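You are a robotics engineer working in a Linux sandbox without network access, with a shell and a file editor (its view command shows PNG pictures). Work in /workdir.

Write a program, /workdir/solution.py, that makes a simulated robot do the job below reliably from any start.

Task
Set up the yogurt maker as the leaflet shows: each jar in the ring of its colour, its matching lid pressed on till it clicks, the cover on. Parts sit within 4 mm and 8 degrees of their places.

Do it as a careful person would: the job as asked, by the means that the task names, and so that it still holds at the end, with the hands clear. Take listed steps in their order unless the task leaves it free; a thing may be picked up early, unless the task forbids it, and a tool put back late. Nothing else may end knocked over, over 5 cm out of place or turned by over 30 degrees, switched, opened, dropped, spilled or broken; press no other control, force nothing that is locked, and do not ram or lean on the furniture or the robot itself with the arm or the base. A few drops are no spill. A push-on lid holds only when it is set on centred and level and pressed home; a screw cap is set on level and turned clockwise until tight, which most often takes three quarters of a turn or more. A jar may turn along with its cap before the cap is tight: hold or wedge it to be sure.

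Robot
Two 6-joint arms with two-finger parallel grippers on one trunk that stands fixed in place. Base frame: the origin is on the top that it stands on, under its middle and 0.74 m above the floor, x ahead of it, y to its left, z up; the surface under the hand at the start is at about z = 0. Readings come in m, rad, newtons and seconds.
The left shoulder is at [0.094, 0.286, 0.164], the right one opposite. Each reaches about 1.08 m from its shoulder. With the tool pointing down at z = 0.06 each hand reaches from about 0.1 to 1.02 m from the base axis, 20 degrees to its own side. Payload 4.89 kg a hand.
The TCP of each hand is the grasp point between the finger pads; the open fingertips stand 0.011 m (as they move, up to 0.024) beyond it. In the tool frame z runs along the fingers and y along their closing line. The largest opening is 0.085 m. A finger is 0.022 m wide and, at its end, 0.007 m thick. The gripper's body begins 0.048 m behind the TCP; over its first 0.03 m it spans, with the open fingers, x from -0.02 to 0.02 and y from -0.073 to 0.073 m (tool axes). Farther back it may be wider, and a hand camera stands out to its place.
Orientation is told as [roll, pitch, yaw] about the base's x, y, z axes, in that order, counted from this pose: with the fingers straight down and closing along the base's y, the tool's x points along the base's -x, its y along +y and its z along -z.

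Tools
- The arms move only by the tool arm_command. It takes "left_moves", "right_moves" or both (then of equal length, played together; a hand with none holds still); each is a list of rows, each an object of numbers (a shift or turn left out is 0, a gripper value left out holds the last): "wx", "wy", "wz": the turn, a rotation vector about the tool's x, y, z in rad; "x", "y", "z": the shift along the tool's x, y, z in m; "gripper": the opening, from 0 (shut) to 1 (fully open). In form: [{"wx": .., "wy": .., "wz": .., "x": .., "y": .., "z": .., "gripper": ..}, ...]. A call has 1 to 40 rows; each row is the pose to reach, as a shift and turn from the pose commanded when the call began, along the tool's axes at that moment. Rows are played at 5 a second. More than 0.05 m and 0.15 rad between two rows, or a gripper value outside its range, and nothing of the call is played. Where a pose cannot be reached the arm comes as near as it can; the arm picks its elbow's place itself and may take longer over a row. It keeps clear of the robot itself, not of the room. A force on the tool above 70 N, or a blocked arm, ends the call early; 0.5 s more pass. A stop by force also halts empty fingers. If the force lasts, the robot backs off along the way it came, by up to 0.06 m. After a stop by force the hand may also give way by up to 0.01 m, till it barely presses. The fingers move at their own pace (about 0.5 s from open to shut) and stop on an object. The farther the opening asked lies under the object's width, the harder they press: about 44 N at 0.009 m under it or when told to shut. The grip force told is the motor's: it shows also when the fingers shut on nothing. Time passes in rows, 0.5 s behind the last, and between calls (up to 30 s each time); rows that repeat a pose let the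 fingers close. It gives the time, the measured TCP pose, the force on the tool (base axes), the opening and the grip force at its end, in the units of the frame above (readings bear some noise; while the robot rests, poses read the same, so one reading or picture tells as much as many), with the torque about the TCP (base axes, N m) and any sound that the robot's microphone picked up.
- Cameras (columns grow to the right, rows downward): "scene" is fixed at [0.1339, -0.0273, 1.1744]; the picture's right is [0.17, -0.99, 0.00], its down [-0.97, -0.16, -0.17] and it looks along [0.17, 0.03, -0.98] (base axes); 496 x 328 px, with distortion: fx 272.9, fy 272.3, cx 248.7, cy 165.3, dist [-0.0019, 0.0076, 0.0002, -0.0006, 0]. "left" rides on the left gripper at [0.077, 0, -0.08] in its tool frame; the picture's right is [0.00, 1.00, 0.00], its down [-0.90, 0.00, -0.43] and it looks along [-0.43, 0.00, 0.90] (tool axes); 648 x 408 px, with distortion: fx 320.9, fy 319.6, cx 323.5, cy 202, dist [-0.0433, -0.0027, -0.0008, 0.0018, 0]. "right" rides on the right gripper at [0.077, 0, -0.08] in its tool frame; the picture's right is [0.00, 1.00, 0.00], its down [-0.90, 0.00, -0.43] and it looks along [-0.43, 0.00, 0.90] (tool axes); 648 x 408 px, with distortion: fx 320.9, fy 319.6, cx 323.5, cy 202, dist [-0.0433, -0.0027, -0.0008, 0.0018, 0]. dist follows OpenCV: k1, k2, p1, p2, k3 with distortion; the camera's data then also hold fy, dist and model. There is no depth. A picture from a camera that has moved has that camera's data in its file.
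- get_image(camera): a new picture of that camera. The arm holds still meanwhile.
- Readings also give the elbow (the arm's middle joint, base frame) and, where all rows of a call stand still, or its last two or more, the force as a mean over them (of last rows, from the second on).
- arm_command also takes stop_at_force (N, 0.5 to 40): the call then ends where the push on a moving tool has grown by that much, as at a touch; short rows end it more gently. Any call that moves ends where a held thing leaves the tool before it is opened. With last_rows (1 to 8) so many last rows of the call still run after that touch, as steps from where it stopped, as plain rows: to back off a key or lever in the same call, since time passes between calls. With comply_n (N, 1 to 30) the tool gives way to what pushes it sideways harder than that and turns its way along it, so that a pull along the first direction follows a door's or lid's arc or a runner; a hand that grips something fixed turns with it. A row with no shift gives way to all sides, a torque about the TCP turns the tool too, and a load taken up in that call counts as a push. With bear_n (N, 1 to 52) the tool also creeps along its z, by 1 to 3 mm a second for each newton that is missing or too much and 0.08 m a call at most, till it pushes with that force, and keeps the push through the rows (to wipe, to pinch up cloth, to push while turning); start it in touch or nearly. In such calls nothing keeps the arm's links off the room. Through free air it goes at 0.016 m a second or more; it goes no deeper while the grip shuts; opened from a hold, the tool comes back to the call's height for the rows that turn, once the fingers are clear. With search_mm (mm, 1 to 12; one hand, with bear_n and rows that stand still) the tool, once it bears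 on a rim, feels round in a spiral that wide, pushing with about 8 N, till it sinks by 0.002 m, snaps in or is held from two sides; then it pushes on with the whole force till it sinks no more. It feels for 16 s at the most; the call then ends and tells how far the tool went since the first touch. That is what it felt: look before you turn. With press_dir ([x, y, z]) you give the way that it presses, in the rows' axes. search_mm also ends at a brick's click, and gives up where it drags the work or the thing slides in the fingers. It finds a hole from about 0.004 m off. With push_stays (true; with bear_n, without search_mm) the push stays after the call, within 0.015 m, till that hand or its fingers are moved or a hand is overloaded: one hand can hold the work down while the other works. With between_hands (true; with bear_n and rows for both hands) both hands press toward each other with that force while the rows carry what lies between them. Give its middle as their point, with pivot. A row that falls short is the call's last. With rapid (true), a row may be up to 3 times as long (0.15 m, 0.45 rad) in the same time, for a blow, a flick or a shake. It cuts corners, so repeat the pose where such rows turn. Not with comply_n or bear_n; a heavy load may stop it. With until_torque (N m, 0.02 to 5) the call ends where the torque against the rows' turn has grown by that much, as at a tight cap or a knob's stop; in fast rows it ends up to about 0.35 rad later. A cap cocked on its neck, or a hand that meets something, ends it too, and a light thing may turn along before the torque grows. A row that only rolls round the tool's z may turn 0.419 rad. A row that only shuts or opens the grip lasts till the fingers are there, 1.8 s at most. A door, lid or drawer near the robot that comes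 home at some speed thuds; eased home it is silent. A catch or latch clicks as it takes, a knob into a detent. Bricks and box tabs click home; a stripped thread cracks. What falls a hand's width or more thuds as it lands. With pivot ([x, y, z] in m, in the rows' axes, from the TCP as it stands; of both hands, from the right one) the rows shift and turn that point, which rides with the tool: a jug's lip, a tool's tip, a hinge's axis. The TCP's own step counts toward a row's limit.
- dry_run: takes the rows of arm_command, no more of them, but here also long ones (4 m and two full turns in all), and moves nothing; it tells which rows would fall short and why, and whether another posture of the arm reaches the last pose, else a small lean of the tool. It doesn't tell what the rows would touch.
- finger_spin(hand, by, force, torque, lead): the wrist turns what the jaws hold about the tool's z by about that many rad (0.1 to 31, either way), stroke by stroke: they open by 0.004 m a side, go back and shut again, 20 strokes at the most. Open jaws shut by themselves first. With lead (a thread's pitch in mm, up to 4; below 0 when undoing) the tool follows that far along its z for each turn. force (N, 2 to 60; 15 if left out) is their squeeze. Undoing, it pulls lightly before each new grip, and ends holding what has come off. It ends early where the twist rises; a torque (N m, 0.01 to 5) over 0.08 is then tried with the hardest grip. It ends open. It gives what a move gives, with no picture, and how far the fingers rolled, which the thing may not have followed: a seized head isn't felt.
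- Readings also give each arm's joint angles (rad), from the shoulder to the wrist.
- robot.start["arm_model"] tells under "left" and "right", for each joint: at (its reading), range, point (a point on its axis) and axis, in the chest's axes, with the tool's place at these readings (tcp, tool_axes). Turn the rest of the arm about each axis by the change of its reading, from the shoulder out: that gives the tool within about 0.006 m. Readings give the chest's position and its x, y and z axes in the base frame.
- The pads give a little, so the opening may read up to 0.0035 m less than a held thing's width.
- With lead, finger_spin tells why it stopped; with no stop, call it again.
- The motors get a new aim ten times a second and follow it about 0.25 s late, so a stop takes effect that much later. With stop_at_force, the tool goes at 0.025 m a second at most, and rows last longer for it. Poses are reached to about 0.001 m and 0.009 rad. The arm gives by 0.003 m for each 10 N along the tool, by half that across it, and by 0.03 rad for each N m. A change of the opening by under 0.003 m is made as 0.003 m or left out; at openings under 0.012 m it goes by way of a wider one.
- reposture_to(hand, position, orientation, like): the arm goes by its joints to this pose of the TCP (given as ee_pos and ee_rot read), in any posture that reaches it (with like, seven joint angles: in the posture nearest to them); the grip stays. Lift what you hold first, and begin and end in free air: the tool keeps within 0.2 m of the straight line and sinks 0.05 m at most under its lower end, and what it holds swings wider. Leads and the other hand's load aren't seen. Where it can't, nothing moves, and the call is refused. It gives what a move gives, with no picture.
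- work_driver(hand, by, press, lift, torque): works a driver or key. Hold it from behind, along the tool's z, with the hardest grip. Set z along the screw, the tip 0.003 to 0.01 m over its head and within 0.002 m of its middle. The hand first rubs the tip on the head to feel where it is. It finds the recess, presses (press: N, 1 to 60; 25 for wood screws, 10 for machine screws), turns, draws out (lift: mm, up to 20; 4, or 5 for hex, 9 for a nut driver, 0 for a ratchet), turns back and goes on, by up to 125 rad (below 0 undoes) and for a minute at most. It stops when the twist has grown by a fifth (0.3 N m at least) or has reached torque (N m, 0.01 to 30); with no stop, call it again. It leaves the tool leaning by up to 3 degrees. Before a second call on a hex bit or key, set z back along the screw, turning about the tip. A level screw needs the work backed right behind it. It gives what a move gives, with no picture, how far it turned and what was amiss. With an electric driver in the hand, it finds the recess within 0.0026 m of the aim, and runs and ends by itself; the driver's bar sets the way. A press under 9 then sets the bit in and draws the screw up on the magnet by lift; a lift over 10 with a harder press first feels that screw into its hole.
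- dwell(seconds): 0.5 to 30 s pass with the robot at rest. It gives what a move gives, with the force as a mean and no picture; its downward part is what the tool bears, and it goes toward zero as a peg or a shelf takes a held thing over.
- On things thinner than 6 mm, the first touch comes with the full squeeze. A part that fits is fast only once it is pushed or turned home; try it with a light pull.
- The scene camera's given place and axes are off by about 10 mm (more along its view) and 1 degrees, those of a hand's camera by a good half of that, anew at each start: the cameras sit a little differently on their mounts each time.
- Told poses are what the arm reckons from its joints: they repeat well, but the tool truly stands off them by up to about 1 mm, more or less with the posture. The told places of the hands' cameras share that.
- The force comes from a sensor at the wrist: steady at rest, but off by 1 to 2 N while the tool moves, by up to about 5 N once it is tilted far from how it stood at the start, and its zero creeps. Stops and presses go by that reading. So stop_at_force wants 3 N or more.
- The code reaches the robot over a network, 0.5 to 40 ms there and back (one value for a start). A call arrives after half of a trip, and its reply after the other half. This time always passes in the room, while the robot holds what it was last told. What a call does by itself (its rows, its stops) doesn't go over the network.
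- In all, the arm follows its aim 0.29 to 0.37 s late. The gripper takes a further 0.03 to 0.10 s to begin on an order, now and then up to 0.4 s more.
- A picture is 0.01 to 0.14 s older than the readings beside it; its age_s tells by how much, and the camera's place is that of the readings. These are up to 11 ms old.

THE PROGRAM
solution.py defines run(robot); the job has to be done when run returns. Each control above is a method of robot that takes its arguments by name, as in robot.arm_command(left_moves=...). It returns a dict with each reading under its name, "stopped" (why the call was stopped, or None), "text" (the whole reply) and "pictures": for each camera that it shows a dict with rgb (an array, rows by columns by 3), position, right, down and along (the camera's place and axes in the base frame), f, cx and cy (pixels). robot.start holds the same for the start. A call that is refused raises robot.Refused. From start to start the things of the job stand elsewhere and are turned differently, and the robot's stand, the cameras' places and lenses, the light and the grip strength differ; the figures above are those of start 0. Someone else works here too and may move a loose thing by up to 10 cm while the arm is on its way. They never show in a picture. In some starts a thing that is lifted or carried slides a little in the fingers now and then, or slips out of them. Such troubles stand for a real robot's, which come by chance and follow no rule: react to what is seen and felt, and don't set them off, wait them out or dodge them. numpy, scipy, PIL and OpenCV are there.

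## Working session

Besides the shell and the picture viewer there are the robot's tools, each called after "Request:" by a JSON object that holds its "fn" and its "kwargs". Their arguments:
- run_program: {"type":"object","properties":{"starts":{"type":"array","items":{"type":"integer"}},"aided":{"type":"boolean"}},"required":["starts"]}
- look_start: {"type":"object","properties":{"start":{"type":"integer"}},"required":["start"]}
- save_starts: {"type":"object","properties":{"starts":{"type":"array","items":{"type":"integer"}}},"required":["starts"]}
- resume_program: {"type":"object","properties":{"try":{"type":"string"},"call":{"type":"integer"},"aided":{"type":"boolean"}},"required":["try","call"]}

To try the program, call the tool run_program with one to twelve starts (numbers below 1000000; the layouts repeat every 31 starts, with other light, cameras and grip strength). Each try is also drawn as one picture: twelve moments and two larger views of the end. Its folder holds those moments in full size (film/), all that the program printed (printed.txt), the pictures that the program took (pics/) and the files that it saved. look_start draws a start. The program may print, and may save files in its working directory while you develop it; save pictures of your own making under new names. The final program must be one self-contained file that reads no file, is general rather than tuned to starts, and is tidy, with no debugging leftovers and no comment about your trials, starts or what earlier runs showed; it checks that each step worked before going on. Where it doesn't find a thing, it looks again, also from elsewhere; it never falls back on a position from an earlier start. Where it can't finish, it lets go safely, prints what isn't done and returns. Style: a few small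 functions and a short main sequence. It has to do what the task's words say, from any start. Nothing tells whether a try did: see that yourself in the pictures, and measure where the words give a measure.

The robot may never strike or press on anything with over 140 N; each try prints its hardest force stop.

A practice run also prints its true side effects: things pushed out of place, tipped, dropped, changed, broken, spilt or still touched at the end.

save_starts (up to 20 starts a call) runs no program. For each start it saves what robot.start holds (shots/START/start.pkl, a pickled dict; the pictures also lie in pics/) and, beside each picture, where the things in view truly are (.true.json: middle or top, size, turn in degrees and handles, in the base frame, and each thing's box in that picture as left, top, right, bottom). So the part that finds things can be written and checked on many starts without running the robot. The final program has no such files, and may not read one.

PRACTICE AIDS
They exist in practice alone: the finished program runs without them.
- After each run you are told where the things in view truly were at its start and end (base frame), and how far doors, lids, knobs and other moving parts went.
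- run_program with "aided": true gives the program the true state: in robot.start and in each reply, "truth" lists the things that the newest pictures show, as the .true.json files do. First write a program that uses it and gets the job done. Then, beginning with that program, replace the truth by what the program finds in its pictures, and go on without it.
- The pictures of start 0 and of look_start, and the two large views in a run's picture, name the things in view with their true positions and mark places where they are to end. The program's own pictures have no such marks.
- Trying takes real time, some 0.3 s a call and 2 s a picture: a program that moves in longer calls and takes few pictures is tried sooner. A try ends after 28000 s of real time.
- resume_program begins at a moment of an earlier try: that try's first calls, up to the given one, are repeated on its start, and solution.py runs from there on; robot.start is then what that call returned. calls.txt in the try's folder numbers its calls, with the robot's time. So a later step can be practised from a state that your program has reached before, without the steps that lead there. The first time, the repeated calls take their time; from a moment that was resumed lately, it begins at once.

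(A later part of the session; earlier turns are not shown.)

View /workdir/runs/010_start38/film.png

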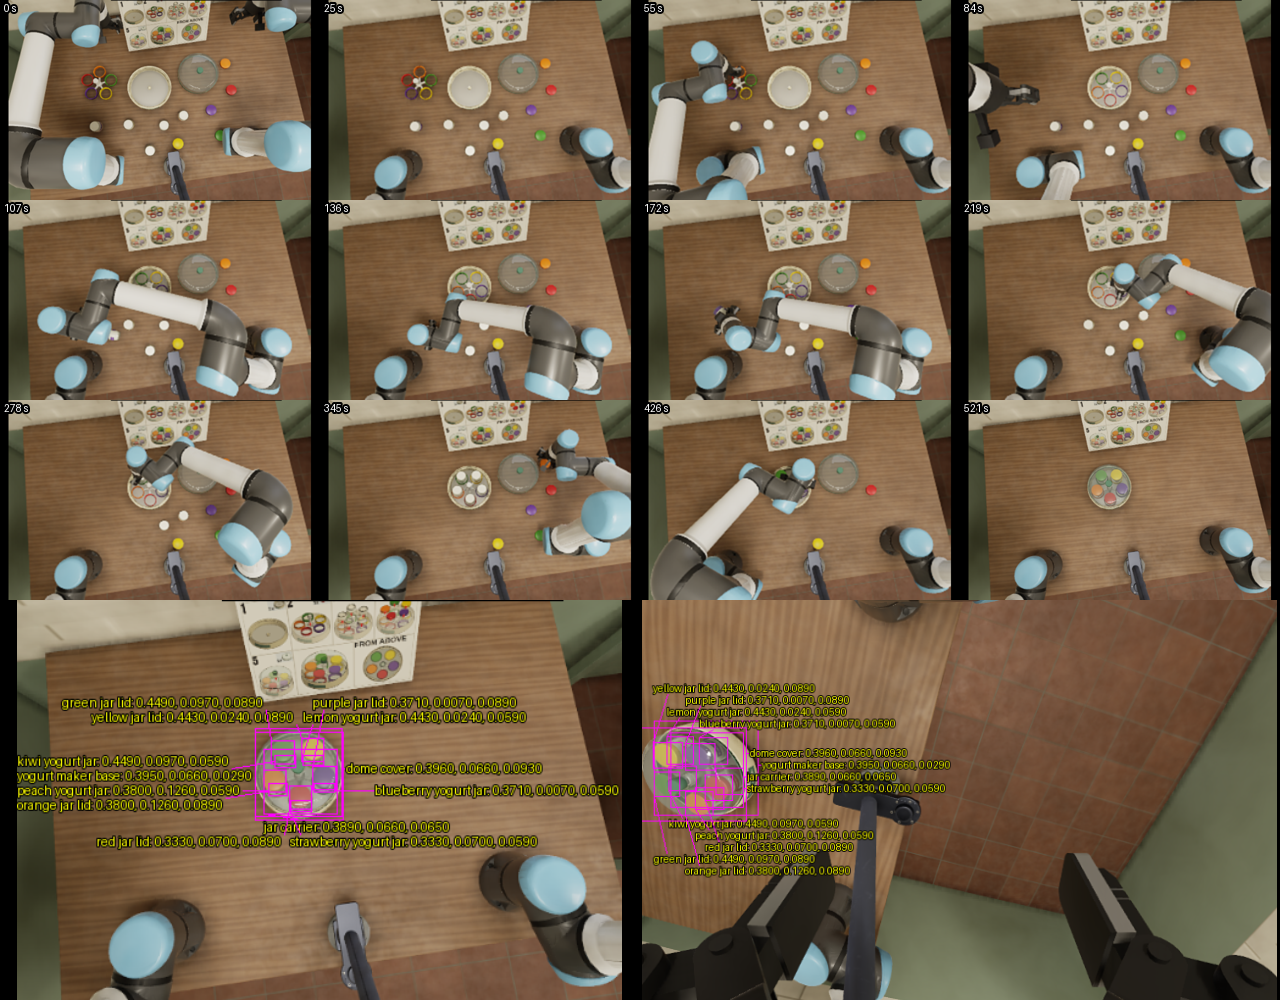

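```bash
cd /workdir/runs; sed -n 72,150p 010_start38/log.txt | cut -c1-230
```

```text
86.6 l travel<park<use<go_above [-0.1234  0.2661  0.6202 -1.852   0.002 ] F [-0.1, -0.5, -0.3] op 0.0851 
88.8 r travel<wake<use<go_above [ 0.26   -0.2863  0.6201 -0.002   0.003 ] F [-0.2, 0.3, 0.1] op 0.0851 
90.5 r travel<wake<use<go_above [ 0.3572 -0.2238  0.3797  0.197  -0.002 ] F [0.5, -0.6, 0.4] op 0.0851 
93.3 r travel<go_above<pick_up<install [0.236  0.3466 0.1593 1.18   0.    ] F [0.1, -0.9, 0.1] op 0.0681 
94.6 r travel<go_above<pick_up [0.2383 0.3481 0.1151 1.18   0.001 ] F [0.5, 0.0, -0.3] op 0.0681 
   can_reach (right [0.238  0.348  0.045  1.1781 0.    ]) -> True
  PIC 17 pick_up<install<install_all<run<run
   located red jar=[196  20] purple jar=[242 352] yellow jar=[226 190] green jar=[ 88 104] orange jar=[232 -80] red lid=[ 332 -352] purple lid=[ 242 -230] yellow lid=[ 98 -40] green lid=[ 108 -254] orange lid=[ 476 -348] cover=[ 4
   measure (purple jar [0.242 0.352 0.   ] 0.0) -> ([ 0.2403  0.3499 -0.    ] 0.0 0.7639)
96.1 r take<pick_up<install [0.2405 0.3499 0.1154 1.18   0.001 ] F [0.2, 0.0, -0.2] op 0.0681 
100.0 r take<pick_up<install [0.2402 0.3498 0.045  1.18   0.001 ] F [0.8, 0.3, 0.1] op 0.0681 
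101.9 r grip<take<pick_up<install [0.24   0.3498 0.0452 1.175  0.002 ] F [0.0, 0.4, 0.4] op 0.0515 
103.7 r carry<take<pick_up [ 0.2397  0.3499  0.1698  1.182  -0.002 ] F [0.6, 0.3, -0.4] op 0.0012 {'stopped in row 6 (right hand)': 'the held thing left the tool; the commanded pose is now the measured o', 'stopped': 'stopped in r
104.7 r grip<carry<take<pick_up [ 0.2398  0.3499  0.1698  1.183  -0.002 ] F [0.8, 0.0, -0.6] op 0.0 
!!!! purple jar: it slipped out of the fingers
106.0 r grip<let_go<put_back<install_all [ 0.2398  0.3499  0.1698  1.183  -0.002 ] F [0.6, 0.4, -0.3] op 0.012 
107.3 r let_go<put_back<install_all [ 0.2397  0.35    0.21    1.183  -0.002 ] F [0.1, 0.5, -0.4] op 0.012 
109.0 r grip<let_go<put_back<install_all [ 0.2397  0.35    0.2098  1.183  -0.002 ] F [0.1, 0.5, -0.4] op 0.0849 
111.1 r travel<views_from<view_over<<lambda> [ 0.2736  0.3359  0.2548 -0.391   0.445 ] F [-1.3, 1.6, -0.1] op 0.0849 
  PIC 18 views_from<view_over<search<install
   located red jar=[196  20] purple jar=[188 272] yellow jar=[226 190] green jar=[ 90 104] orange jar=[232 -80] red lid=[ 332 -352] purple lid=[ 242 -230] yellow lid=[ 98 -40] green lid=[ 108 -254] orange lid=[ 476 -348] cover=[ 4
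   plan_grasp (purple jar) -> (right [0.188  0.272  0.045  1.1781 0.    ] 0.068)
113.8 r travel<go_above<pick_up<install [0.188  0.2725 0.1597 1.174  0.002 ] F [0.7, -0.2, 0.8] op 0.0681 
115.0 r travel<go_above<pick_up [ 0.1877  0.2722  0.1163  1.175  -0.005 ] F [0.3, 0.2, 0.4] op 0.0681 
   can_reach (right [0.188  0.272  0.045  1.1781 0.    ]) -> True
  PIC 19 pick_up<install<install_all<run<run
   located red jar=[196  20] purple jar=[182 264] yellow jar=[228 190] green jar=[ 90 104] orange jar=[232 -80] red lid=[ 332 -352] purple lid=[ 242 -230] yellow lid=[ 98 -40] green lid=[ 108 -254] orange lid=[ 476 -348] cover=[ 4
   measure (purple jar [0.182 0.264 0.   ] 0.0) -> ([ 0.183   0.2633 -0.    ] 0.0 0.4167)
!!!! purple jar: it is not where it was
116.5 r grip<let_go<put_back<install_all [ 0.1877  0.2722  0.1164  1.183  -0.005 ] F [0.2, 0.6, -0.1] op 0.08 
117.8 r let_go<put_back<install_all [ 0.1875  0.2721  0.1742  1.183  -0.005 ] F [0.1, 0.0, -0.1] op 0.08 
118.9 r grip<let_go<put_back<install_all [ 0.1874  0.2721  0.1742  1.183  -0.007 ] F [-0.1, 0.0, -0.5] op 0.0849 
120.6 r travel<views_from<view_over<<lambda> [0.2168 0.2772 0.2551 0.384  0.443 ] F [-1.4, 1.4, -0.4] op 0.0849 
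  PIC 20 views_from<view_over<search<install
   located red jar=[198  22] purple jar=None yellow jar=[226 190] green jar=[ 90 104] orange jar=[232 -80] red lid=[ 332 -352] purple lid=[ 242 -230] yellow lid=[100 -40] green lid=[ 108 -254] orange lid=[ 476 -348] cover=[ 440 -1
   spot_lying (purple jar) -> ([0.186 0.274 0.   ] 4.3633 0.9988)
123.8 r travel<views_from<view_over<stand_up [0.2107 0.2991 0.1596 0.79   0.44  ] F [-1.9, 0.6, 1.4] op 0.0849 
124.9 r travel<views_from<view_over [0.2108 0.2994 0.1455 0.789  0.44  ] F [-1.4, 0.8, 0.4] op 0.0849 
  PIC 21 views_from<view_over<stand_up<install<install_all
   spot_lying (purple jar) -> ([0.186 0.274 0.   ] 4.3633 0.9981)
   measure (purple jar [0.186 0.274 0.   ] 4.3633) -> ([0.1876 0.2729 0.    ] 4.4339 0.8333)
127.5 r travel<go_above<stand_up [0.2107 0.299  0.1599 0.785  0.434 ] F [-1.7, 0.3, 0.2] op 0.0849 
129.2 r travel<go_above<stand_up<install [0.1879 0.2733 0.16   1.29   0.003 ] F [0.1, -0.2, -0.5] op 0.0681 
130.4 r travel<go_above<stand_up [0.1878 0.2731 0.1098 1.29   0.    ] F [0.7, 0.7, 0.3] op 0.0681 
   can_reach (right [0.1876 0.2729 0.029  1.2924 0.    ]) -> True
131.5 r take<stand_up<install [0.1878 0.2731 0.1099 1.29   0.    ] F [0.6, 0.6, 0.2] op 0.0681 
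135.8 r take<stand_up<install [0.1878 0.2731 0.0294 1.298  0.    ] F [-0.3, 0.7, 1.1] op 0.0681 
137.6 r grip<take<stand_up<install [0.1877 0.273  0.0297 1.299  0.    ] F [0.4, -0.3, 1.1] op 0.0513 
139.4 r carry<take<stand_up [ 0.187   0.2727  0.1637  1.29   -0.002 ] F [0.3, 1.2, -1.9] op 0.0513 
142.1 r carry<stand_up<install [0.2906 0.3699 0.0534 0.787  0.004 ] F [0.5, 0.4, -1.5] op 0.0513 
144.9 r feel_down<stand_up<install [0.2908 0.3703 0.0298 0.787  0.002 ] F [0.1, 0.0, -2.5] op 0.0513 {'stopped in row 11 (right hand)': 'the force on the tool changed by as much as was asked; the commanded p', 'stopped': 'stopped 
146.0 r grip<let_go<stand_up<install [0.2908 0.3704 0.0298 0.787  0.004 ] F [0.1, -0.3, -0.7] op 0.0639 
147.9 r let_go<stand_up<install [0.2903 0.3693 0.1751 0.787  0.004 ] F [0.3, 0.3, -0.7] op 0.0639 
148.9 r grip<let_go<stand_up<install [ 0.2904  0.3692  0.1751  0.787  -0.004 ] F [0.2, 0.9, -0.3] op 0.0849 
151.0 r travel<views_from<view_over<<lambda> [ 0.3155  0.345   0.2554 -0.789   0.443 ] F [-0.5, 2.0, -0.4] op 0.0849 
  PIC 22 views_from<view_over<search<stand_up
   located red jar=[198  22] purple jar=None yellow jar=[226 190] green jar=[ 90 104] orange jar=[232 -80] red lid=[ 332 -352] purple lid=[ 242 -230] yellow lid=[100 -40] green lid=[ 108 -254] orange lid=[ 476 -348] cover=[ 440 -1
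   spot_lying (purple jar) -> ([0.292 0.368 0.   ] 3.8397 0.9818)
154.1 r travel<views_from<view_over<stand_up [ 0.3247  0.3542  0.1594 -0.393   0.44  ] F [-1.6, 2.1, 0.1] op 0.0849 
155.2 r travel<views_from<view_over [ 0.3252  0.3541  0.1449 -0.393   0.44  ] F [-1.1, 2.5, -0.4] op 0.0849 
  PIC 23 views_from<view_over<stand_up<install<install_all
   spot_lying (purple jar) -> ([0.292 0.368 0.   ] 3.8397 0.9898)
   measure (purple jar [0.292 0.368 0.   ] 3.8397) -> ([0.2914 0.3691 0.    ] 3.9376 0.8)
157.7 r travel<go_above<stand_up [ 0.3251  0.3542  0.1598 -0.389   0.441 ] F [-1.3, 2.7, -0.9] op 0.0849 
160.0 r travel<go_above<stand_up<install [ 0.2836  0.3612  0.1603  0.798  -0.611 ] F [4.3, 0.1, -0.7] op 0.0681 
161.3 r travel<go_above<stand_up [ 0.2835  0.3614  0.1095  0.791  -0.605 ] F [3.4, 0.9, -0.6] op 0.0681 
   can_reach (right [ 0.2837  0.3612  0.029   0.796  -0.61  ]) -> True
162.4 r take<stand_up<install [ 0.2834  0.3613  0.1094  0.792  -0.618 ] F [3.5, 0.3, -0.7] op 0.0681 
166.6 r take<stand_up<install [ 0.2843  0.3611  0.0294  0.799  -0.606 ] F [3.6, -0.1, -0.8] op 0.0681 
167.7 r settle<take<stand_up [ 0.284   0.3615  0.0283  0.796  -0.611 ] F [4.2, 0.4, -0.7] op 0.0681 
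168.8 r settle<take<stand_up [ 0.2835  0.3614  0.0296  0.798  -0.609 ] F [3.7, 0.6, -0.4] op 0.0681 
170.5 r grip<take<stand_up<install [ 0.2833  0.3612  0.0299  0.798  -0.609 ] F [3.3, -0.2, 0.1] op 0.0513 
172.4 r carry<take<stand_up [ 0.2835  0.3609  0.1639  0.796  -0.611 ] F [3.9, 0.3, -2.7] op 0.0513 
177.7 r carry<stand_up<install [ 0.29    0.3708  0.0686 -0.389   0.962 ] F [-3.1, 4.3, -2.2] op 0.0513 
180.2 r feel_down<stand_up<install [ 0.2902  0.3704  0.0467 -0.389   0.962 ] F [-2.1, 3.8, -0.3] op 0.0513 {'stopped in row 10 (right hand)': 'the force on the tool changed by as much as was asked; the commanded p', 'stopped': 'st
181.3 r grip<let_go<stand_up<install [ 0.2902  0.3706  0.0467 -0.392   0.96  ] F [-3.0, 3.5, -1.2] op 0.0633 
183.0 r let_go<stand_up<install [ 0.2902  0.37    0.1747 -0.389   0.962 ] F [-2.1, 4.5, -1.5] op 0.0633 
184.1 r grip<let_go<stand_up<install [ 0.2902  0.37    0.1746 -0.389   0.962 ] F [-2.4, 4.5, -1.8] op 0.0851 
185.6 r travel<views_from<view_over<<lambda> [ 0.3155  0.3447  0.2559 -0.783   0.445 ] F [-0.6, 2.0, 0.4] op 0.0851 
```

Request:
{"fn": "run_program", "kwargs": {"starts": [32,33,34,37,39,43,44,45,46,47,48,49]}}

```text
start 32: the program ran to its end; ended at 418 s after 272 calls; force stops 0; side effects: none; picture: runs/011_start32/film.png
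truly, at the start (base frame, m): yogurt maker base middle [0.325, 0.024, 0.029], turned -91.0 degrees; jar carrier middle [0.527, 0.364, 0.039], turned 27.0 degrees; strawberry yogurt jar middle [0.103, 0.064, 0.033], turned -99.0 degrees; blueberry yogurt jar middle [0.323, 0.316, 0.033], turned 78.0 degrees; kiwi yogurt jar middle [0.273, 0.221, 0.033], turned 160.0 degrees; peach yogurt jar middle [0.519, 0.097, 0.033], turned -116.0 degrees; dome cover middle [0.42, -0.276, 0.043], turned -99.0 degrees; red jar lid middle [0.049, -0.15, 0.007], turned -138.0 degrees; purple jar lid middle [0.095, -0.266, 0.007], turned -164.0 degrees; yellow jar lid middle [0.246, -0.181, 0.007], turned 42.0 degrees; green jar lid middle [0.396, -0.467, 0.007], turned -50.0 degrees; orange jar lid middle [0.519, -0.007, 0.007], turned -139.0 degrees; leaflet middle [0.709, -0.022, 0.133], turned -92.0 degrees
truly, at the end (base frame, m): yogurt maker base middle [0.325, 0.024, 0.029], turned -91.0 degrees; jar carrier middle [0.318, 0.024, 0.065], turned -91.0 degrees; strawberry yogurt jar middle [0.261, 0.025, 0.059], turned 79.0 degrees; blueberry yogurt jar middle [0.304, -0.035, 0.059], turned 64.0 degrees; lemon yogurt jar middle [0.375, -0.014, 0.059], turned -116.0 degrees; kiwi yogurt jar middle [0.376, 0.06, 0.059], turned 127.0 degrees; peach yogurt jar middle [0.306, 0.084, 0.059], turned -14.0 degrees; dome cover middle [0.324, 0.024, 0.093], turned -96.0 degrees; red jar lid middle [0.261, 0.025, 0.089], turned -28.0 degrees; purple jar lid middle [0.304, -0.035, 0.089], turned 153.0 degrees; yellow jar lid middle [0.375, -0.014, 0.089], turned 72.0 degrees; green jar lid middle [0.376, 0.06, 0.089], turned 7.0 degrees; orange jar lid middle [0.306, 0.084, 0.089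], turned 145.0 degrees
The yogurt maker is set up.

start 33: the program ran to its end; ended at 393 s after 264 calls; force stops 0; side effects: none; picture: runs/011_start33/film.png
truly, at the start (base frame, m): yogurt maker base middle [0.41, -0.007, 0.029], turned 88.0 degrees; jar carrier middle [0.454, 0.245, 0.039], turned 1.0 degrees; strawberry yogurt jar middle [0.183, 0.029, 0.033], turned -146.0 degrees; blueberry yogurt jar middle [0.463, 0.459, 0.033], turned 39.0 degrees; lemon yogurt jar middle [0.282, 0.393, 0.033], turned -164.0 degrees; kiwi yogurt jar middle [0.219, 0.273, 0.033], turned -79.0 degrees; peach yogurt jar middle [0.201, 0.163, 0.033], turned -105.0 degrees; dome cover middle [0.468, -0.273, 0.043], turned -84.0 degrees; red jar lid middle [0.183, -0.079, 0.007], turned 175.0 degrees; purple jar lid middle [0.173, -0.33, 0.007], turned 168.0 degrees; yellow jar lid middle [0.206, -0.256, 0.007], turned 93.0 degrees; green jar lid middle [0.083, -0.163, 0.007], turned -118.0 degrees; orange jar lid middle [0.25, -0.169, 0.007], turned 2.0 degrees; leaflet middle [0.72, -0.012, 0.133], turned -91.0 degrees
truly, at the end (base frame, m): yogurt maker base middle [0.411, -0.007, 0.029], turned 88.0 degrees; jar carrier middle [0.416, -0.007, 0.065], turned 87.0 degrees; strawberry yogurt jar middle [0.473, -0.011, 0.059], turned 146.0 degrees; blueberry yogurt jar middle [0.433, 0.052, 0.059], turned -99.0 degrees; lemon yogurt jar middle [0.361, 0.032, 0.059], turned 107.0 degrees; kiwi yogurt jar middle [0.358, -0.042, 0.059], turned -95.0 degrees; peach yogurt jar middle [0.426, -0.067, 0.059], turned -66.0 degrees; dome cover middle [0.41, -0.007, 0.093], turned -84.0 degrees; red jar lid middle [0.473, -0.011, 0.089],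 turned -121.0 degrees; purple jar lid middle [0.433, 0.052, 0.089], turned 170.0 degrees; yellow jar lid middle [0.361, 0.032, 0.089], turned 121.0 degrees; green jar lid middle [0.358, -0.042, 0.089], turned -18.0 degrees; orange jar lid middle [0.426, -0.067, 0.089], turned -5.0 degrees
The yogurt maker is set up.

start 34: the program ran to its end; ended at 436 s after 290 calls; force stops 0; side effects: none; picture: runs/011_start34/film.png
truly, at the start (base frame, m): yogurt maker base middle [0.276, 0.0, 0.029], turned -90.0 degrees; jar carrier middle [0.382, 0.295, 0.039], turned -78.0 degrees; strawberry yogurt jar middle [0.51, -0.014, 0.033], turned -80.0 degrees; blueberry yogurt jar middle [0.303, 0.498, 0.033], turned -157.0 degrees; lemon yogurt jar middle [0.208, 0.239, 0.033], turned -100.0 degrees; kiwi yogurt jar middle [0.101, 0.199, 0.033], turned 29.0 degrees; dome cover middle [0.397, -0.308, 0.043], turned -129.0 degrees; red jar lid middle [0.428, -0.016, 0.007], turned 91.0 degrees; purple jar lid middle [0.051, -0.107, 0.007], turned -124.0 degrees; yellow jar lid middle [0.118, 0.029, 0.007], turned -67.0 degrees; green jar lid middle [0.201, -0.37, 0.007], turned 107.0 degrees; orange jar lid middle [0.181, -0.264, 0.007], turned -95.0 degrees; leaflet middle [0.662, 0.021, 0.133], turned -90.0 degrees
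truly, at the end (base frame, m): yogurt maker base middle [0.276, 0.0, 0.029], turned -90.0 degrees; jar carrier middle [0.27, 0.0, 0.065], turned -90.0 degrees; strawberry yogurt jar middle [0.213, -0.001, 0.059], turned -102.0 degrees; blueberry yogurt jar middle [0.257, -0.06, 0.059], turned 72.0 degrees; lemon yogurt jar middle [0.327, -0.038, 0.059], turned 156.0 degrees; kiwi yogurt jar middle [0.327, 0.036, 0.059], turned -3.0 degrees; peach yogurt jar middle [0.257, 0.06, 0.059], turned 119.0 degrees; dome cover middle [0.276, 0.0, 0.093], turned -128.0 degrees; red jar lid middle [0.213, -0.001, 0.089], turned -89.0 degrees; purple jar lid middle [0.257, -0.06, 0.089], turned -29.0 degrees; yellow jar lid middle [0.327, -0.038, 0.089], turned 55.0 degrees; green jar lid middle [0.327, 0.036, 0.089], turned -60.0 degrees; orange jar lid middle [0.257, 0.06, 0.089], turned -100.0 degrees
orange jar: the arm cannot reach it that way
green lid: the arm cannot reach it that way
The yogurt maker is set up.

start 37: the program ran to its end; ended at 555 s after 367 calls; force stops 0; side effects: none; picture: runs/011_start37/film.png
truly, at the start (base frame, m): yogurt maker base middle [0.355, -0.058, 0.029], turned -88.0 degrees; jar carrier middle [0.47, 0.198, 0.039], turned -70.0 degrees; strawberry yogurt jar middle [0.295, 0.116, 0.033], turned -83.0 degrees; blueberry yogurt jar middle [0.489, 0.366, 0.033], turned -45.0 degrees; lemon yogurt jar middle [0.15, 0.302, 0.033], turned -118.0 degrees; kiwi yogurt jar middle [0.137, -0.112, 0.033], turned 103.0 degrees; peach yogurt jar middle [0.11, 0.112, 0.033], turned 32.0 degrees; dome cover middle [0.479, -0.316, 0.043], turned -91.0 degrees; red jar lid middle [0.307, -0.259, 0.007], turned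 -77.0 degrees; purple jar lid middle [0.154, -0.278, 0.007], turned 148.0 degrees; yellow jar lid middle [0.091, -0.006, 0.007], turned 176.0 degrees; orange jar lid middle [0.255, -0.371, 0.007], turned -164.0 degrees; leaflet middle [0.712, -0.045, 0.133], turned -91.0 degrees
truly, at the end (base frame, m): yogurt maker base middle [0.356, -0.057, 0.029], turned -88.0 degrees; jar carrier middle [0.35, -0.058, 0.065], turned -87.0 degrees; strawberry yogurt jar middle [0.293, -0.061, 0.059], turned -126.0 degrees; blueberry yogurt jar middle [0.339, -0.118, 0.059], turned -149.0 degrees; lemon yogurt jar middle [0.408, -0.092, 0.059], turned 133.0 degrees; kiwi yogurt jar middle [0.405, -0.018, 0.059], turned -150.0 degrees; peach yogurt jar middle [0.334, 0.002, 0.059], turned -129.0 degrees; dome cover middle [0.356, -0.057, 0.093], turned -46.0 degrees; red jar lid middle [0.293, -0.061, 0.089], turned -7.0 degrees; purple jar lid middle [0.339, -0.118, 0.089], turned 110.0 degrees; yellow jar lid middle [0.408, -0.092, 0.089], turned -38.0 degrees; green jar lid middle [0.405, -0.018, 0.089], turned 11.0 degrees; orange jar lid middle [0.334, 0.002, 0.089], turned -165.0 degrees
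orange jar: it is not where it was
orange jar: it slipped out of the fingers
green lid: the arm cannot reach it that way
green lid: the arm cannot reach it that way
green lid: the arm cannot reach it that way
The yogurt maker is set up.

start 39: the program ran to its end; ended at 1001 s after 513 calls; force stops 0; side effects: none; picture: runs/011_start39/film.png
truly, at the start (base frame, m): yogurt maker base middle [0.339, 0.203, 0.029], turned -94.0 degrees; jar carrier middle [0.45, 0.562, 0.039], turned 1.0 degrees; strawberry yogurt jar middle [0.287, 0.381, 0.033], turned -31.0 degrees; blueberry yogurt jar middle [0.242, 0.647, 0.033], turned 155.0 degrees; lemon yogurt jar middle [0.42, 0.369, 0.033], turned 85.0 degrees; kiwi yogurt jar middle [0.278, 0.484, 0.033], turned -35.0 degrees; peach yogurt jar middle [0.08, 0.253, 0.033], turned -158.0 degrees; dome cover middle [0.481, -0.043, 0.043], turned -89.0 degrees; red jar lid middle [0.509, 0.259, 0.007], turned -7.0 degrees; purple jar lid middle [0.303, -0.173, 0.007], turned -67.0 degrees; yellow jar lid middle [0.29, -0.023, 0.007], turned -126.0 degrees; green jar lid middle [0.469, -0.213, 0.007], turned 33.0 degrees; orange jar lid middle [0.142, 0.045, 0.007], turned 66.0 degrees; leaflet middle [0.717, 0.199, 0.133], turned -91.0 degrees
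truly, at the end (base frame, m): yogurt maker base middle [0.339, 0.203, 0.029], turned -94.0 degrees; jar carrier middle [0.333, 0.204, 0.065], turned -95.0 degrees; strawberry yogurt jar middle [0.276, 0.208, 0.059], turned -102.0 degrees; blueberry yogurt jar middle [0.315, 0.145, 0.059], turned -47.0 degrees; lemon yogurt jar middle [0.387, 0.163, 0.059], turned 42.0 degrees; kiwi yogurt jar middle [0.392, 0.236, 0.059], turned -25.0 degrees; peach yogurt jar middle [0.325, 0.265, 0.059], turned -58.0 degrees; dome cover middle [0.481, -0.043, 0.043], turned -89.0 degrees; red jar lid middle [0.276, 0.208, 0.089], turned 7.0 degrees; purple jar lid middle [0.315, 0.145, 0.089], turned -13.0 degrees; yellow jar lid middle [0.387, 0.163, 0.089], turned 149.0 degrees; green jar lid middle [0.392, 0.236, 0.089], turned 44.0 degrees; orange jar lid middle [0.219, 0.126, 0.007], turned -168.0 degrees
yellow jar: it is not where it was
orange lid: it slipped out of the fingers
orange lid: it does not go in
orange lid: it does not go in
orange lid: it does not go in
orange lid: it does not go in
orange lid: it does not go in
orange lid: it does not go in
Stopped: it does not go in. Not in place: orange lid, cover.

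start 43: the program ran to its end; ended at 515 s after 340 calls; force stops 0; side effects: none; picture: runs/011_start43/film.png
truly, at the start (base frame, m): yogurt maker base middle [0.321, 0.089, 0.029], turned -93.0 degrees; jar carrier middle [0.505, 0.316, 0.039], turned 176.0 degrees; strawberry yogurt jar middle [0.22, 0.385, 0.033], turned 59.0 degrees; blueberry yogurt jar middle [0.45, 0.531, 0.033], turned 178.0 degrees; lemon yogurt jar middle [0.34, 0.292, 0.033], turned -111.0 degrees; kiwi yogurt jar middle [0.105, 0.267, 0.033], turned 48.0 degrees; peach yogurt jar middle [0.239, 0.281, 0.033], turned 74.0 degrees; dome cover middle [0.417, -0.152, 0.043], turned -93.0 degrees; red jar lid middle [0.164, -0.192, 0.007], turned -147.0 degrees; purple jar lid middle [0.096, 0.013, 0.007], turned 149.0 degrees; yellow jar lid middle [0.077, 0.142, 0.007], turned 28.0 degrees; green jar lid middle [0.15, -0.076, 0.007], turned -66.0 degrees; orange jar lid middle [0.555, 0.071, 0.007], turned -91.0 degrees; leaflet middle [0.718, 0.083, 0.133], turned -89.0 degrees
truly, at the end (base frame, m): yogurt maker base middle [0.321, 0.089, 0.029], turned -93.0 degrees; jar carrier middle [0.315, 0.089, 0.065], turned -93.0 degrees; strawberry yogurt jar middle [0.257, 0.092, 0.059], turned -10.0 degrees; blueberry yogurt jar middle [0.299, 0.031, 0.059], turned 23.0 degrees; lemon yogurt jar middle [0.37, 0.049, 0.059], turned -24.0 degrees; kiwi yogurt jar middle [0.375, 0.122, 0.059], turned 14.0 degrees; peach yogurt jar middle [0.305, 0.15, 0.059], turned 95.0 degrees; dome cover middle [0.321, 0.089, 0.093], turned -76.0 degrees; red jar lid middle [0.257, 0.092, 0.089], turned -82.0 degrees; purple jar lid middle [0.299, 0.031, 0.089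], turned -164.0 degrees; yellow jar lid middle [0.37, 0.049, 0.089], turned 57.0 degrees; green jar lid middle [0.375, 0.122, 0.089], turned 34.0 degrees; orange jar lid middle [0.305, 0.15, 0.089], turned -166.0 degrees
yellow jar: it slipped out of the fingers
The yogurt maker is set up.

start 44: the program ran to its end; ended at 289 s after 196 calls; force stops 0; side effects: none; picture: runs/011_start44/film.png
truly, at the start (base frame, m): yogurt maker base middle [0.427, 0.01, 0.029], turned -103.0 degrees; jar carrier middle [0.45, 0.432, 0.039], turned -167.0 degrees; strawberry yogurt jar middle [0.325, 0.265, 0.033], turned -12.0 degrees; blueberry yogurt jar middle [0.197, 0.27, 0.033], turned 24.0 degrees; lemon yogurt jar middle [0.154, 0.076, 0.033], turned -95.0 degrees; peach yogurt jar middle [0.059, 0.094, 0.033], turned 12.0 degrees; dome cover middle [0.454, -0.427, 0.043], turned -5.0 degrees; red jar lid middle [0.324, -0.171, 0.007], turned -103.0 degrees; purple jar lid middle [0.158, -0.274, 0.007], turned -122.0 degrees; yellow jar lid middle [0.237, 0.014, 0.007], turned -153.0 degrees; green jar lid middle [0.229, -0.175, 0.007], turned 11.0 degrees; orange jar lid middle [0.126, -0.055, 0.007], turned 84.0 degrees; leaflet middle [0.708, 0.003, 0.133], turned -89.0 degrees
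truly, at the end (base frame, m): yogurt maker base middle [0.427, 0.01, 0.029], turned -103.0 degrees; jar carrier middle [0.422, 0.011, 0.065], turned -103.0 degrees; strawberry yogurt jar middle [0.366, 0.025, 0.059], turned -110.0 degrees; blueberry yogurt jar middle [0.395, -0.044, 0.059], turned 16.0 degrees; lemon yogurt jar middle [0.468, -0.037, 0.059], turned 148.0 degrees; kiwi yogurt jar middle [0.078, 0.304, 0.033], turned -109.0 degrees; peach yogurt jar middle [0.421, 0.073, 0.059], turned -113.0 degrees; dome cover middle [0.454, -0.427, 0.043], turned -5.0 degrees; red jar lid middle [0.324, -0.171, 0.007], turned -103.0 degrees; purple jar lid middle [0.158, -0.274, 0.007], turned -122.0 degrees; yellow jar lid middle [0.237, 0.014, 0.007], turned -153.0 degrees; green jar lid middle [0.229, -0.175, 0.007], turned 11.0 degrees; orange jar lid middle [0.126, -0.055, 0.007], turned 84.0 degrees
green jar: the arm cannot reach it that way
green jar: the arm cannot reach it that way
green jar: the arm cannot reach it that way
green jar: the arm cannot reach it that way
green jar: the arm cannot reach it that way
green jar: the arm cannot reach it that way
green jar: the arm cannot reach it that way
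Stopped: the arm cannot reach it that way. Not in place: green jar, red lid, purple lid, yellow lid, green lid, orange lid, cover.

start 45: the program ran to its end; ended at 433 s after 272 calls; force stops 0; side effects: none; picture: runs/011_start45/film.png
truly, at the start (base frame, m): yogurt maker base middle [0.326, 0.0, 0.029], turned -90.0 degrees; jar carrier middle [0.488, 0.261, 0.039], turned 69.0 degrees; strawberry yogurt jar middle [0.292, 0.387, 0.033], turned -122.0 degrees; blueberry yogurt jar middle [0.079, 0.211, 0.033], turned -54.0 degrees; lemon yogurt jar middle [0.302, 0.219, 0.033], turned -116.0 degrees; kiwi yogurt jar middle [0.173, 0.186, 0.033], turned -106.0 degrees; peach yogurt jar middle [0.155, 0.082, 0.033], turned 26.0 degrees; dome cover middle [0.469, -0.241, 0.043], turned -85.0 degrees; red jar lid middle [0.511, 0.064, 0.007], turned -21.0 degrees; purple jar lid middle [0.296, -0.284, 0.007], turned -127.0 degrees; yellow jar lid middle [0.507, -0.047, 0.007], turned 75.0 degrees; green jar lid middle [0.374, -0.412, 0.007], turned 24.0 degrees; orange jar lid middle [0.166, -0.062, 0.007], turned -84.0 degrees; leaflet middle [0.721, -0.065, 0.133], turned -89.0 degrees
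truly, at the end (base frame, m): yogurt maker base middle [0.326, 0.0, 0.029], turned -90.0 degrees; jar carrier middle [0.32, 0.0, 0.065], turned -90.0 degrees; strawberry yogurt jar middle [0.263, 0.0, 0.059], turned 170.0 degrees; blueberry yogurt jar middle [0.308, -0.06, 0.059], turned -72.0 degrees; lemon yogurt jar middle [0.378, -0.038, 0.059], turned 158.0 degrees; kiwi yogurt jar middle [0.377, 0.038, 0.059], turned -136.0 degrees; peach yogurt jar middle [0.306, 0.06, 0.059], turned 64.0 degrees; dome cover middle [0.327, 0.0, 0.093], turned -40.0 degrees; red jar lid middle [0.263, 0.0, 0.089], turned -20.0 degrees; purple jar lid middle [0.308, -0.06, 0.089], turned -54.0 degrees; yellow jar lid middle [0.378, -0.038, 0.089], turned -137.0 degrees; green jar lid middle [0.377, 0.038, 0.089], turned 85.0 degrees; orange jar lid middle [0.306, 0.06, 0.089], turned -18.0 degrees
The yogurt maker is set up.

start 46: the program ran to its end; ended at 518 s after 346 calls; force stops 0; side effects: none; picture: runs/011_start46/film.png
truly, at the start (base frame, m): yogurt maker base middle [0.326, -0.098, 0.029], turned -91.0 degrees; jar carrier middle [0.456, 0.14, 0.039], turned -83.0 degrees; strawberry yogurt jar middle [0.323, 0.371, 0.033], turned 72.0 degrees; blueberry yogurt jar middle [0.378, 0.294, 0.033], turned -82.0 degrees; lemon yogurt jar middle [0.223, 0.069, 0.033], turned 105.0 degrees; kiwi yogurt jar middle [0.285, 0.241, 0.033], turned -21.0 degrees; peach yogurt jar middle [0.169, -0.042, 0.033], turned -95.0 degrees; dome cover middle [0.483, -0.341, 0.043], turned -89.0 degrees; red jar lid middle [0.219, -0.46, 0.007], turned 108.0 degrees; purple jar lid middle [0.308, -0.32, 0.007], turned -78.0 degrees; yellow jar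 lid middle [0.074, -0.12, 0.007], turned 79.0 degrees; green jar lid middle [0.387, -0.548, 0.007], turned 40.0 degrees; orange jar lid middle [0.156, -0.253, 0.007], turned -174.0 degrees; leaflet middle [0.717, -0.121, 0.133], turned -92.0 degrees
truly, at the end (base frame, m): yogurt maker base middle [0.326, -0.098, 0.029], turned -91.0 degrees; jar carrier middle [0.32, -0.099, 0.065], turned -91.0 degrees; strawberry yogurt jar middle [0.263, -0.099, 0.059], turned 72.0 degrees; blueberry yogurt jar middle [0.306, -0.158, 0.059], turned -173.0 degrees; lemon yogurt jar middle [0.377, -0.138, 0.059], turned 114.0 degrees; kiwi yogurt jar middle [0.378, -0.062, 0.059], turned 13.0 degrees; peach yogurt jar middle [0.308, -0.039, 0.059], turned -33.0 degrees; dome cover middle [0.326, -0.099, 0.093], turned -67.0 degrees; red jar lid middle [0.263, -0.099, 0.089], turned 130.0 degrees; purple jar lid middle [0.306, -0.158, 0.089], turned -119.0 degrees; yellow jar lid middle [0.377, -0.138, 0.089], turned 155.0 degrees; green jar lid middle [0.378, -0.062, 0.089], turned 119.0 degrees; orange jar lid middle [0.308, -0.039, 0.089], turned 180.0 degrees
orange jar: it slipped out of the fingers
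red lid: the arm cannot reach it that way
red lid: the arm cannot reach it that way
The yogurt maker is set up.

start 47: the program ran to its end; ended at 441 s after 295 calls; force stops 0; side effects: none; picture: runs/011_start47/film.png
truly, at the start (base frame, m): yogurt maker base middle [0.358, 0.045, 0.029], turned 172.0 degrees; jar carrier middle [0.358, 0.304, 0.039], turned -69.0 degrees; strawberry yogurt jar middle [0.182, 0.039, 0.033], turned -105.0 degrees; blueberry yogurt jar middle [0.194, 0.39, 0.033], turned -114.0 degrees; lemon yogurt jar middle [0.28, 0.498, 0.033], turned 132.0 degrees; kiwi yogurt jar middle [0.123, 0.162, 0.033], turned 37.0 degrees; dome cover middle [0.386, -0.2, 0.043], turned -90.0 degrees; red jar lid middle [0.169, -0.312, 0.007], turned -176.0 degrees; purple jar lid middle [0.297, -0.361, 0.007], turned 59.0 degrees; yellow jar lid middle [0.124, -0.07, 0.007], turned -114.0 degrees; green jar lid middle [0.212, -0.173, 0.007], turned -16.0 degrees; leaflet middle [0.612, 0.075, 0.133], turned -93.0 degrees
truly, at the end (base frame, m): yogurt maker base middle [0.358, 0.044, 0.029], turned 172.0 degrees; jar carrier middle [0.359, 0.049, 0.065], turned 171.0 degrees; strawberry yogurt jar middle [0.368, 0.106, 0.059], turned -93.0 degrees; blueberry yogurt jar middle [0.302, 0.072, 0.059], turned -118.0 degrees; lemon yogurt jar middle [0.314, -0.002, 0.059], turned 163.0 degrees; kiwi yogurt jar middle [0.387, -0.012, 0.059], turned 87.0 degrees; peach yogurt jar middle [0.42, 0.053, 0.059], turned -161.0 degrees; dome cover middle [0.358, 0.044, 0.093], turned -90.0 degrees; red jar lid middle [0.368, 0.106, 0.089], turned 159.0 degrees; purple jar lid middle [0.302, 0.072, 0.089], turned 83.0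 degrees; yellow jar lid middle [0.314, -0.002, 0.089], turned 5.0 degrees; green jar lid middle [0.387, -0.012, 0.089], turned -28.0 degrees; orange jar lid middle [0.42, 0.053, 0.089], turned 93.0 degrees
green jar: it slipped out of the fingers
The yogurt maker is set up.

start 48: the program ran to its end; ended at 476 s after 302 calls; force stops 0; side effects: none; picture: runs/011_start48/film.png
truly, at the start (base frame, m): yogurt maker base middle [0.33, 0.029, 0.029], turned -92.0 degrees; jar carrier middle [0.483, 0.288, 0.039], turned -91.0 degrees; strawberry yogurt jar middle [0.262, 0.448, 0.033], turned -121.0 degrees; blueberry yogurt jar middle [0.431, 0.497, 0.033], turned -40.0 degrees; lemon yogurt jar middle [0.274, 0.355, 0.033], turned -69.0 degrees; peach yogurt jar middle [0.198, 0.21, 0.033], turned -148.0 degrees; dome cover middle [0.497, -0.34, 0.043], turned 132.0 degrees; red jar lid middle [0.349, -0.13, 0.007], turned -95.0 degrees; yellow jar lid middle [0.137, 0.121, 0.007], turned 89.0 degrees; green jar lid middle [0.26, -0.245, 0.007], turned 10.0 degrees; leaflet middle [0.699, 0.059, 0.133], turned -90.0 degrees
truly, at the end (base frame, m): yogurt maker base middle [0.331, 0.028, 0.029], turned -93.0 degrees; jar carrier middle [0.325, 0.027, 0.065], turned -92.0 degrees; strawberry yogurt jar middle [0.267, 0.029, 0.059], turned 39.0 degrees; blueberry yogurt jar middle [0.31, -0.033, 0.059], turned -148.0 degrees; lemon yogurt jar middle [0.381, -0.011, 0.059], turned -36.0 degrees; kiwi yogurt jar middle [0.383, 0.064, 0.059], turned 120.0 degrees; peach yogurt jar middle [0.313, 0.087, 0.059], turned -108.0 degrees; dome cover middle [0.331, 0.028, 0.093], turned 175.0 degrees; red jar lid middle [0.267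, 0.029, 0.089], turned -165.0 degrees; purple jar lid middle [0.31, -0.033, 0.089], turned 145.0 degrees; yellow jar lid middle [0.381, -0.011, 0.089], turned -17.0 degrees; green jar lid middle [0.383, 0.064, 0.089], turned 45.0 degrees; orange jar lid middle [0.313, 0.087, 0.089], turned 58.0 degrees
yellow jar: it is not where it was
cover: it slipped out of the fingers
The yogurt maker is set up.

start 49: the program ran to its end; ended at 631 s after 423 calls; force stops 0; side effects: none; picture: runs/011_start49/film.png
truly, at the start (base frame, m): yogurt maker base middle [0.294, 0.014, 0.029], turned -91.0 degrees; jar carrier middle [0.517, 0.307, 0.039], turned -137.0 degrees; strawberry yogurt jar middle [0.307, 0.262, 0.033], turned -161.0 degrees; blueberry yogurt jar middle [0.303, 0.346, 0.033], turned 68.0 degrees; lemon yogurt jar middle [0.148, 0.237, 0.033], turned -105.0 degrees; peach yogurt jar middle [0.323, 0.18, 0.033], turned 108.0 degrees; dome cover middle [0.492, -0.226, 0.043], turned -93.0 degrees; red jar lid middle [0.327, -0.252, 0.007], turned 28.0 degrees; purple jar lid middle [0.085, -0.183, 0.007], turned -119.0 degrees; yellow jar lid middle [0.116, 0.084, 0.007], turned 141.0 degrees; orange jar lid middle [0.131, -0.046, 0.007], turned 100.0 degrees; leaflet middle [0.718, -0.065, 0.133], turned -91.0 degrees
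truly, at the end (base frame, m): yogurt maker base middle [0.294, 0.014, 0.029], turned -91.0 degrees; jar carrier middle [0.288, 0.014, 0.065], turned -91.0 degrees; strawberry yogurt jar middle [0.231, 0.013, 0.059], turned 133.0 degrees; blueberry yogurt jar middle [0.273, -0.046, 0.059], turned 103.0 degrees; lemon yogurt jar middle [0.345, -0.024, 0.059], turned 129.0 degrees; kiwi yogurt jar middle [0.345, 0.051, 0.059], turned 125.0 degrees; peach yogurt jar middle [0.275, 0.074, 0.059], turned -48.0 degrees; dome cover middle [0.295, 0.015, 0.093], turned -93.0 degrees; red jar lid middle [0.231, 0.013, 0.089], turned 75.0 degrees; purple jar lid middle [0.273, -0.046, 0.089], turned -161.0 degrees; yellow jar lid middle [0.345, -0.024, 0.089], turned 172.0 degrees; green jar lid middle [0.345, 0.051, 0.089], turned 149.0 degrees; orange jar lid middle [0.275, 0.074, 0.089], turned 140.0 degrees
green jar: the arm cannot reach it that way
green jar: the arm cannot reach it that way
green jar: the arm cannot reach it that way
orange jar: it slipped out of the fingers
green jar: the arm cannot reach it that way
green jar: the arm cannot reach it that way
green jar: the arm cannot reach it that way
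green lid: the arm cannot reach it that way
The yogurt maker is set up.
```

```bash
cd /workdir/runs; for s in 34 37 44 46 49; do echo == $s; grep -B5 'cannot reach' 011_start$s/log.txt | grep -v '^--' | grep -v '!!!!' | grep -E 'plan_grasp|can_reach|stopped|reach' | cut -c1-330; done
```

```text
== 34
   can_reach (right [0.178  0.324  0.045  1.5708 0.    ]) -> False
   can_reach (left [ 0.2    -0.37    0.022  -1.9635  0.    ]) -> False
== 37
   can_reach (right [ 0.278  -0.546   0.022  -1.1781  0.    ]) -> False
   plan_grasp (green lid) -> (right [ 0.278  -0.546   0.022  -0.3927  0.    ] 0.07)
   can_reach (right [ 0.278  -0.546   0.022  -0.3927  0.    ]) -> False
   plan_grasp (green lid) -> (right [ 0.278  -0.546   0.022  -1.9635  0.    ] 0.07)
   can_reach (right [ 0.278  -0.546   0.022  -1.9635  0.    ]) -> False
== 44
   can_reach (right [ 0.076   0.304   0.0466  1.5708 -0.15  ]) -> False
   plan_grasp (green jar) -> (right [ 0.078   0.304   0.0466  2.3562 -0.15  ] 0.068)
   can_reach (right [ 0.078   0.304   0.0466  2.3562 -0.15  ]) -> False
   plan_grasp (green jar) -> (right [ 0.078   0.304   0.0466  1.5708 -0.15  ] 0.068)
   can_reach (right [ 0.078   0.304   0.0466  1.5708 -0.15  ]) -> False
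   plan_grasp (green jar) -> (right [ 0.078   0.304   0.0466  2.3562 -0.15  ] 0.068)
   can_reach (right [ 0.078   0.304   0.0466  2.3562 -0.15  ]) -> False
   plan_grasp (green jar) -> (right [ 0.078   0.304   0.0466  1.5708 -0.15  ] 0.068)
   can_reach (right [ 0.078   0.304   0.0466  1.5708 -0.15  ]) -> False
   plan_grasp (green jar) -> (right [ 0.078   0.304   0.0466  2.3562 -0.15  ] 0.068)
   can_reach (right [ 0.078   0.304   0.0466  2.3562 -0.15  ]) -> False
   plan_grasp (green jar) -> (right [ 0.078   0.304   0.0466  1.5708 -0.15  ] 0.068)
   can_reach (right [ 0.078   0.304   0.0466  1.5708 -0.15  ]) -> False
== 46
   plan_grasp (red lid) -> (left [ 0.22   -0.46    0.0253  1.1781  0.3   ] 0.07)
   can_reach (left [ 0.22   -0.46    0.0253  1.1781  0.3   ]) -> False
   plan_grasp (red lid) -> (left [ 0.22   -0.46    0.0236 -1.1781 -0.15  ] 0.07)
420.3 l travel<go_above<pick_up [ 0.2202 -0.46    0.0768 -1.177  -0.148 ] F [0.5, 0.7, -0.2] op 0.07 {'left hand out of reach, approached as far as the arm can': "row 3 (row 3: the arm would meet the robot's body; short by 0.013 m an"}
== 49
   plan_grasp (green jar) -> (right [ 0.092   0.3     0.0466  1.5708 -0.15  ] 0.068)
   can_reach (right [ 0.092   0.3     0.0466  1.5708 -0.15  ]) -> False
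   plan_grasp (green jar) -> (right [ 0.092   0.3     0.0466  2.3562 -0.15  ] 0.068)
   can_reach (right [ 0.092   0.3     0.0466  2.3562 -0.15  ]) -> False
   plan_grasp (green jar) -> (right [ 0.092   0.3     0.0466  1.5708 -0.15  ] 0.068)
   can_reach (right [ 0.092   0.3     0.0466  1.5708 -0.15  ]) -> False
   can_reach (right [ 0.09    0.304   0.0466  2.3562 -0.15  ]) -> False
   plan_grasp (green jar) -> (right [ 0.092   0.3     0.0466  1.5708 -0.15  ] 0.068)
   can_reach (right [ 0.092   0.3     0.0466  1.5708 -0.15  ]) -> False
   plan_grasp (green jar) -> (right [ 0.092   0.3     0.0466  2.3562 -0.15  ] 0.068)
   can_reach (right [ 0.092   0.3     0.0466  2.3562 -0.15  ]) -> False
   can_reach (left [ 0.178  -0.348   0.022  -1.9635  0.    ]) -> False
```

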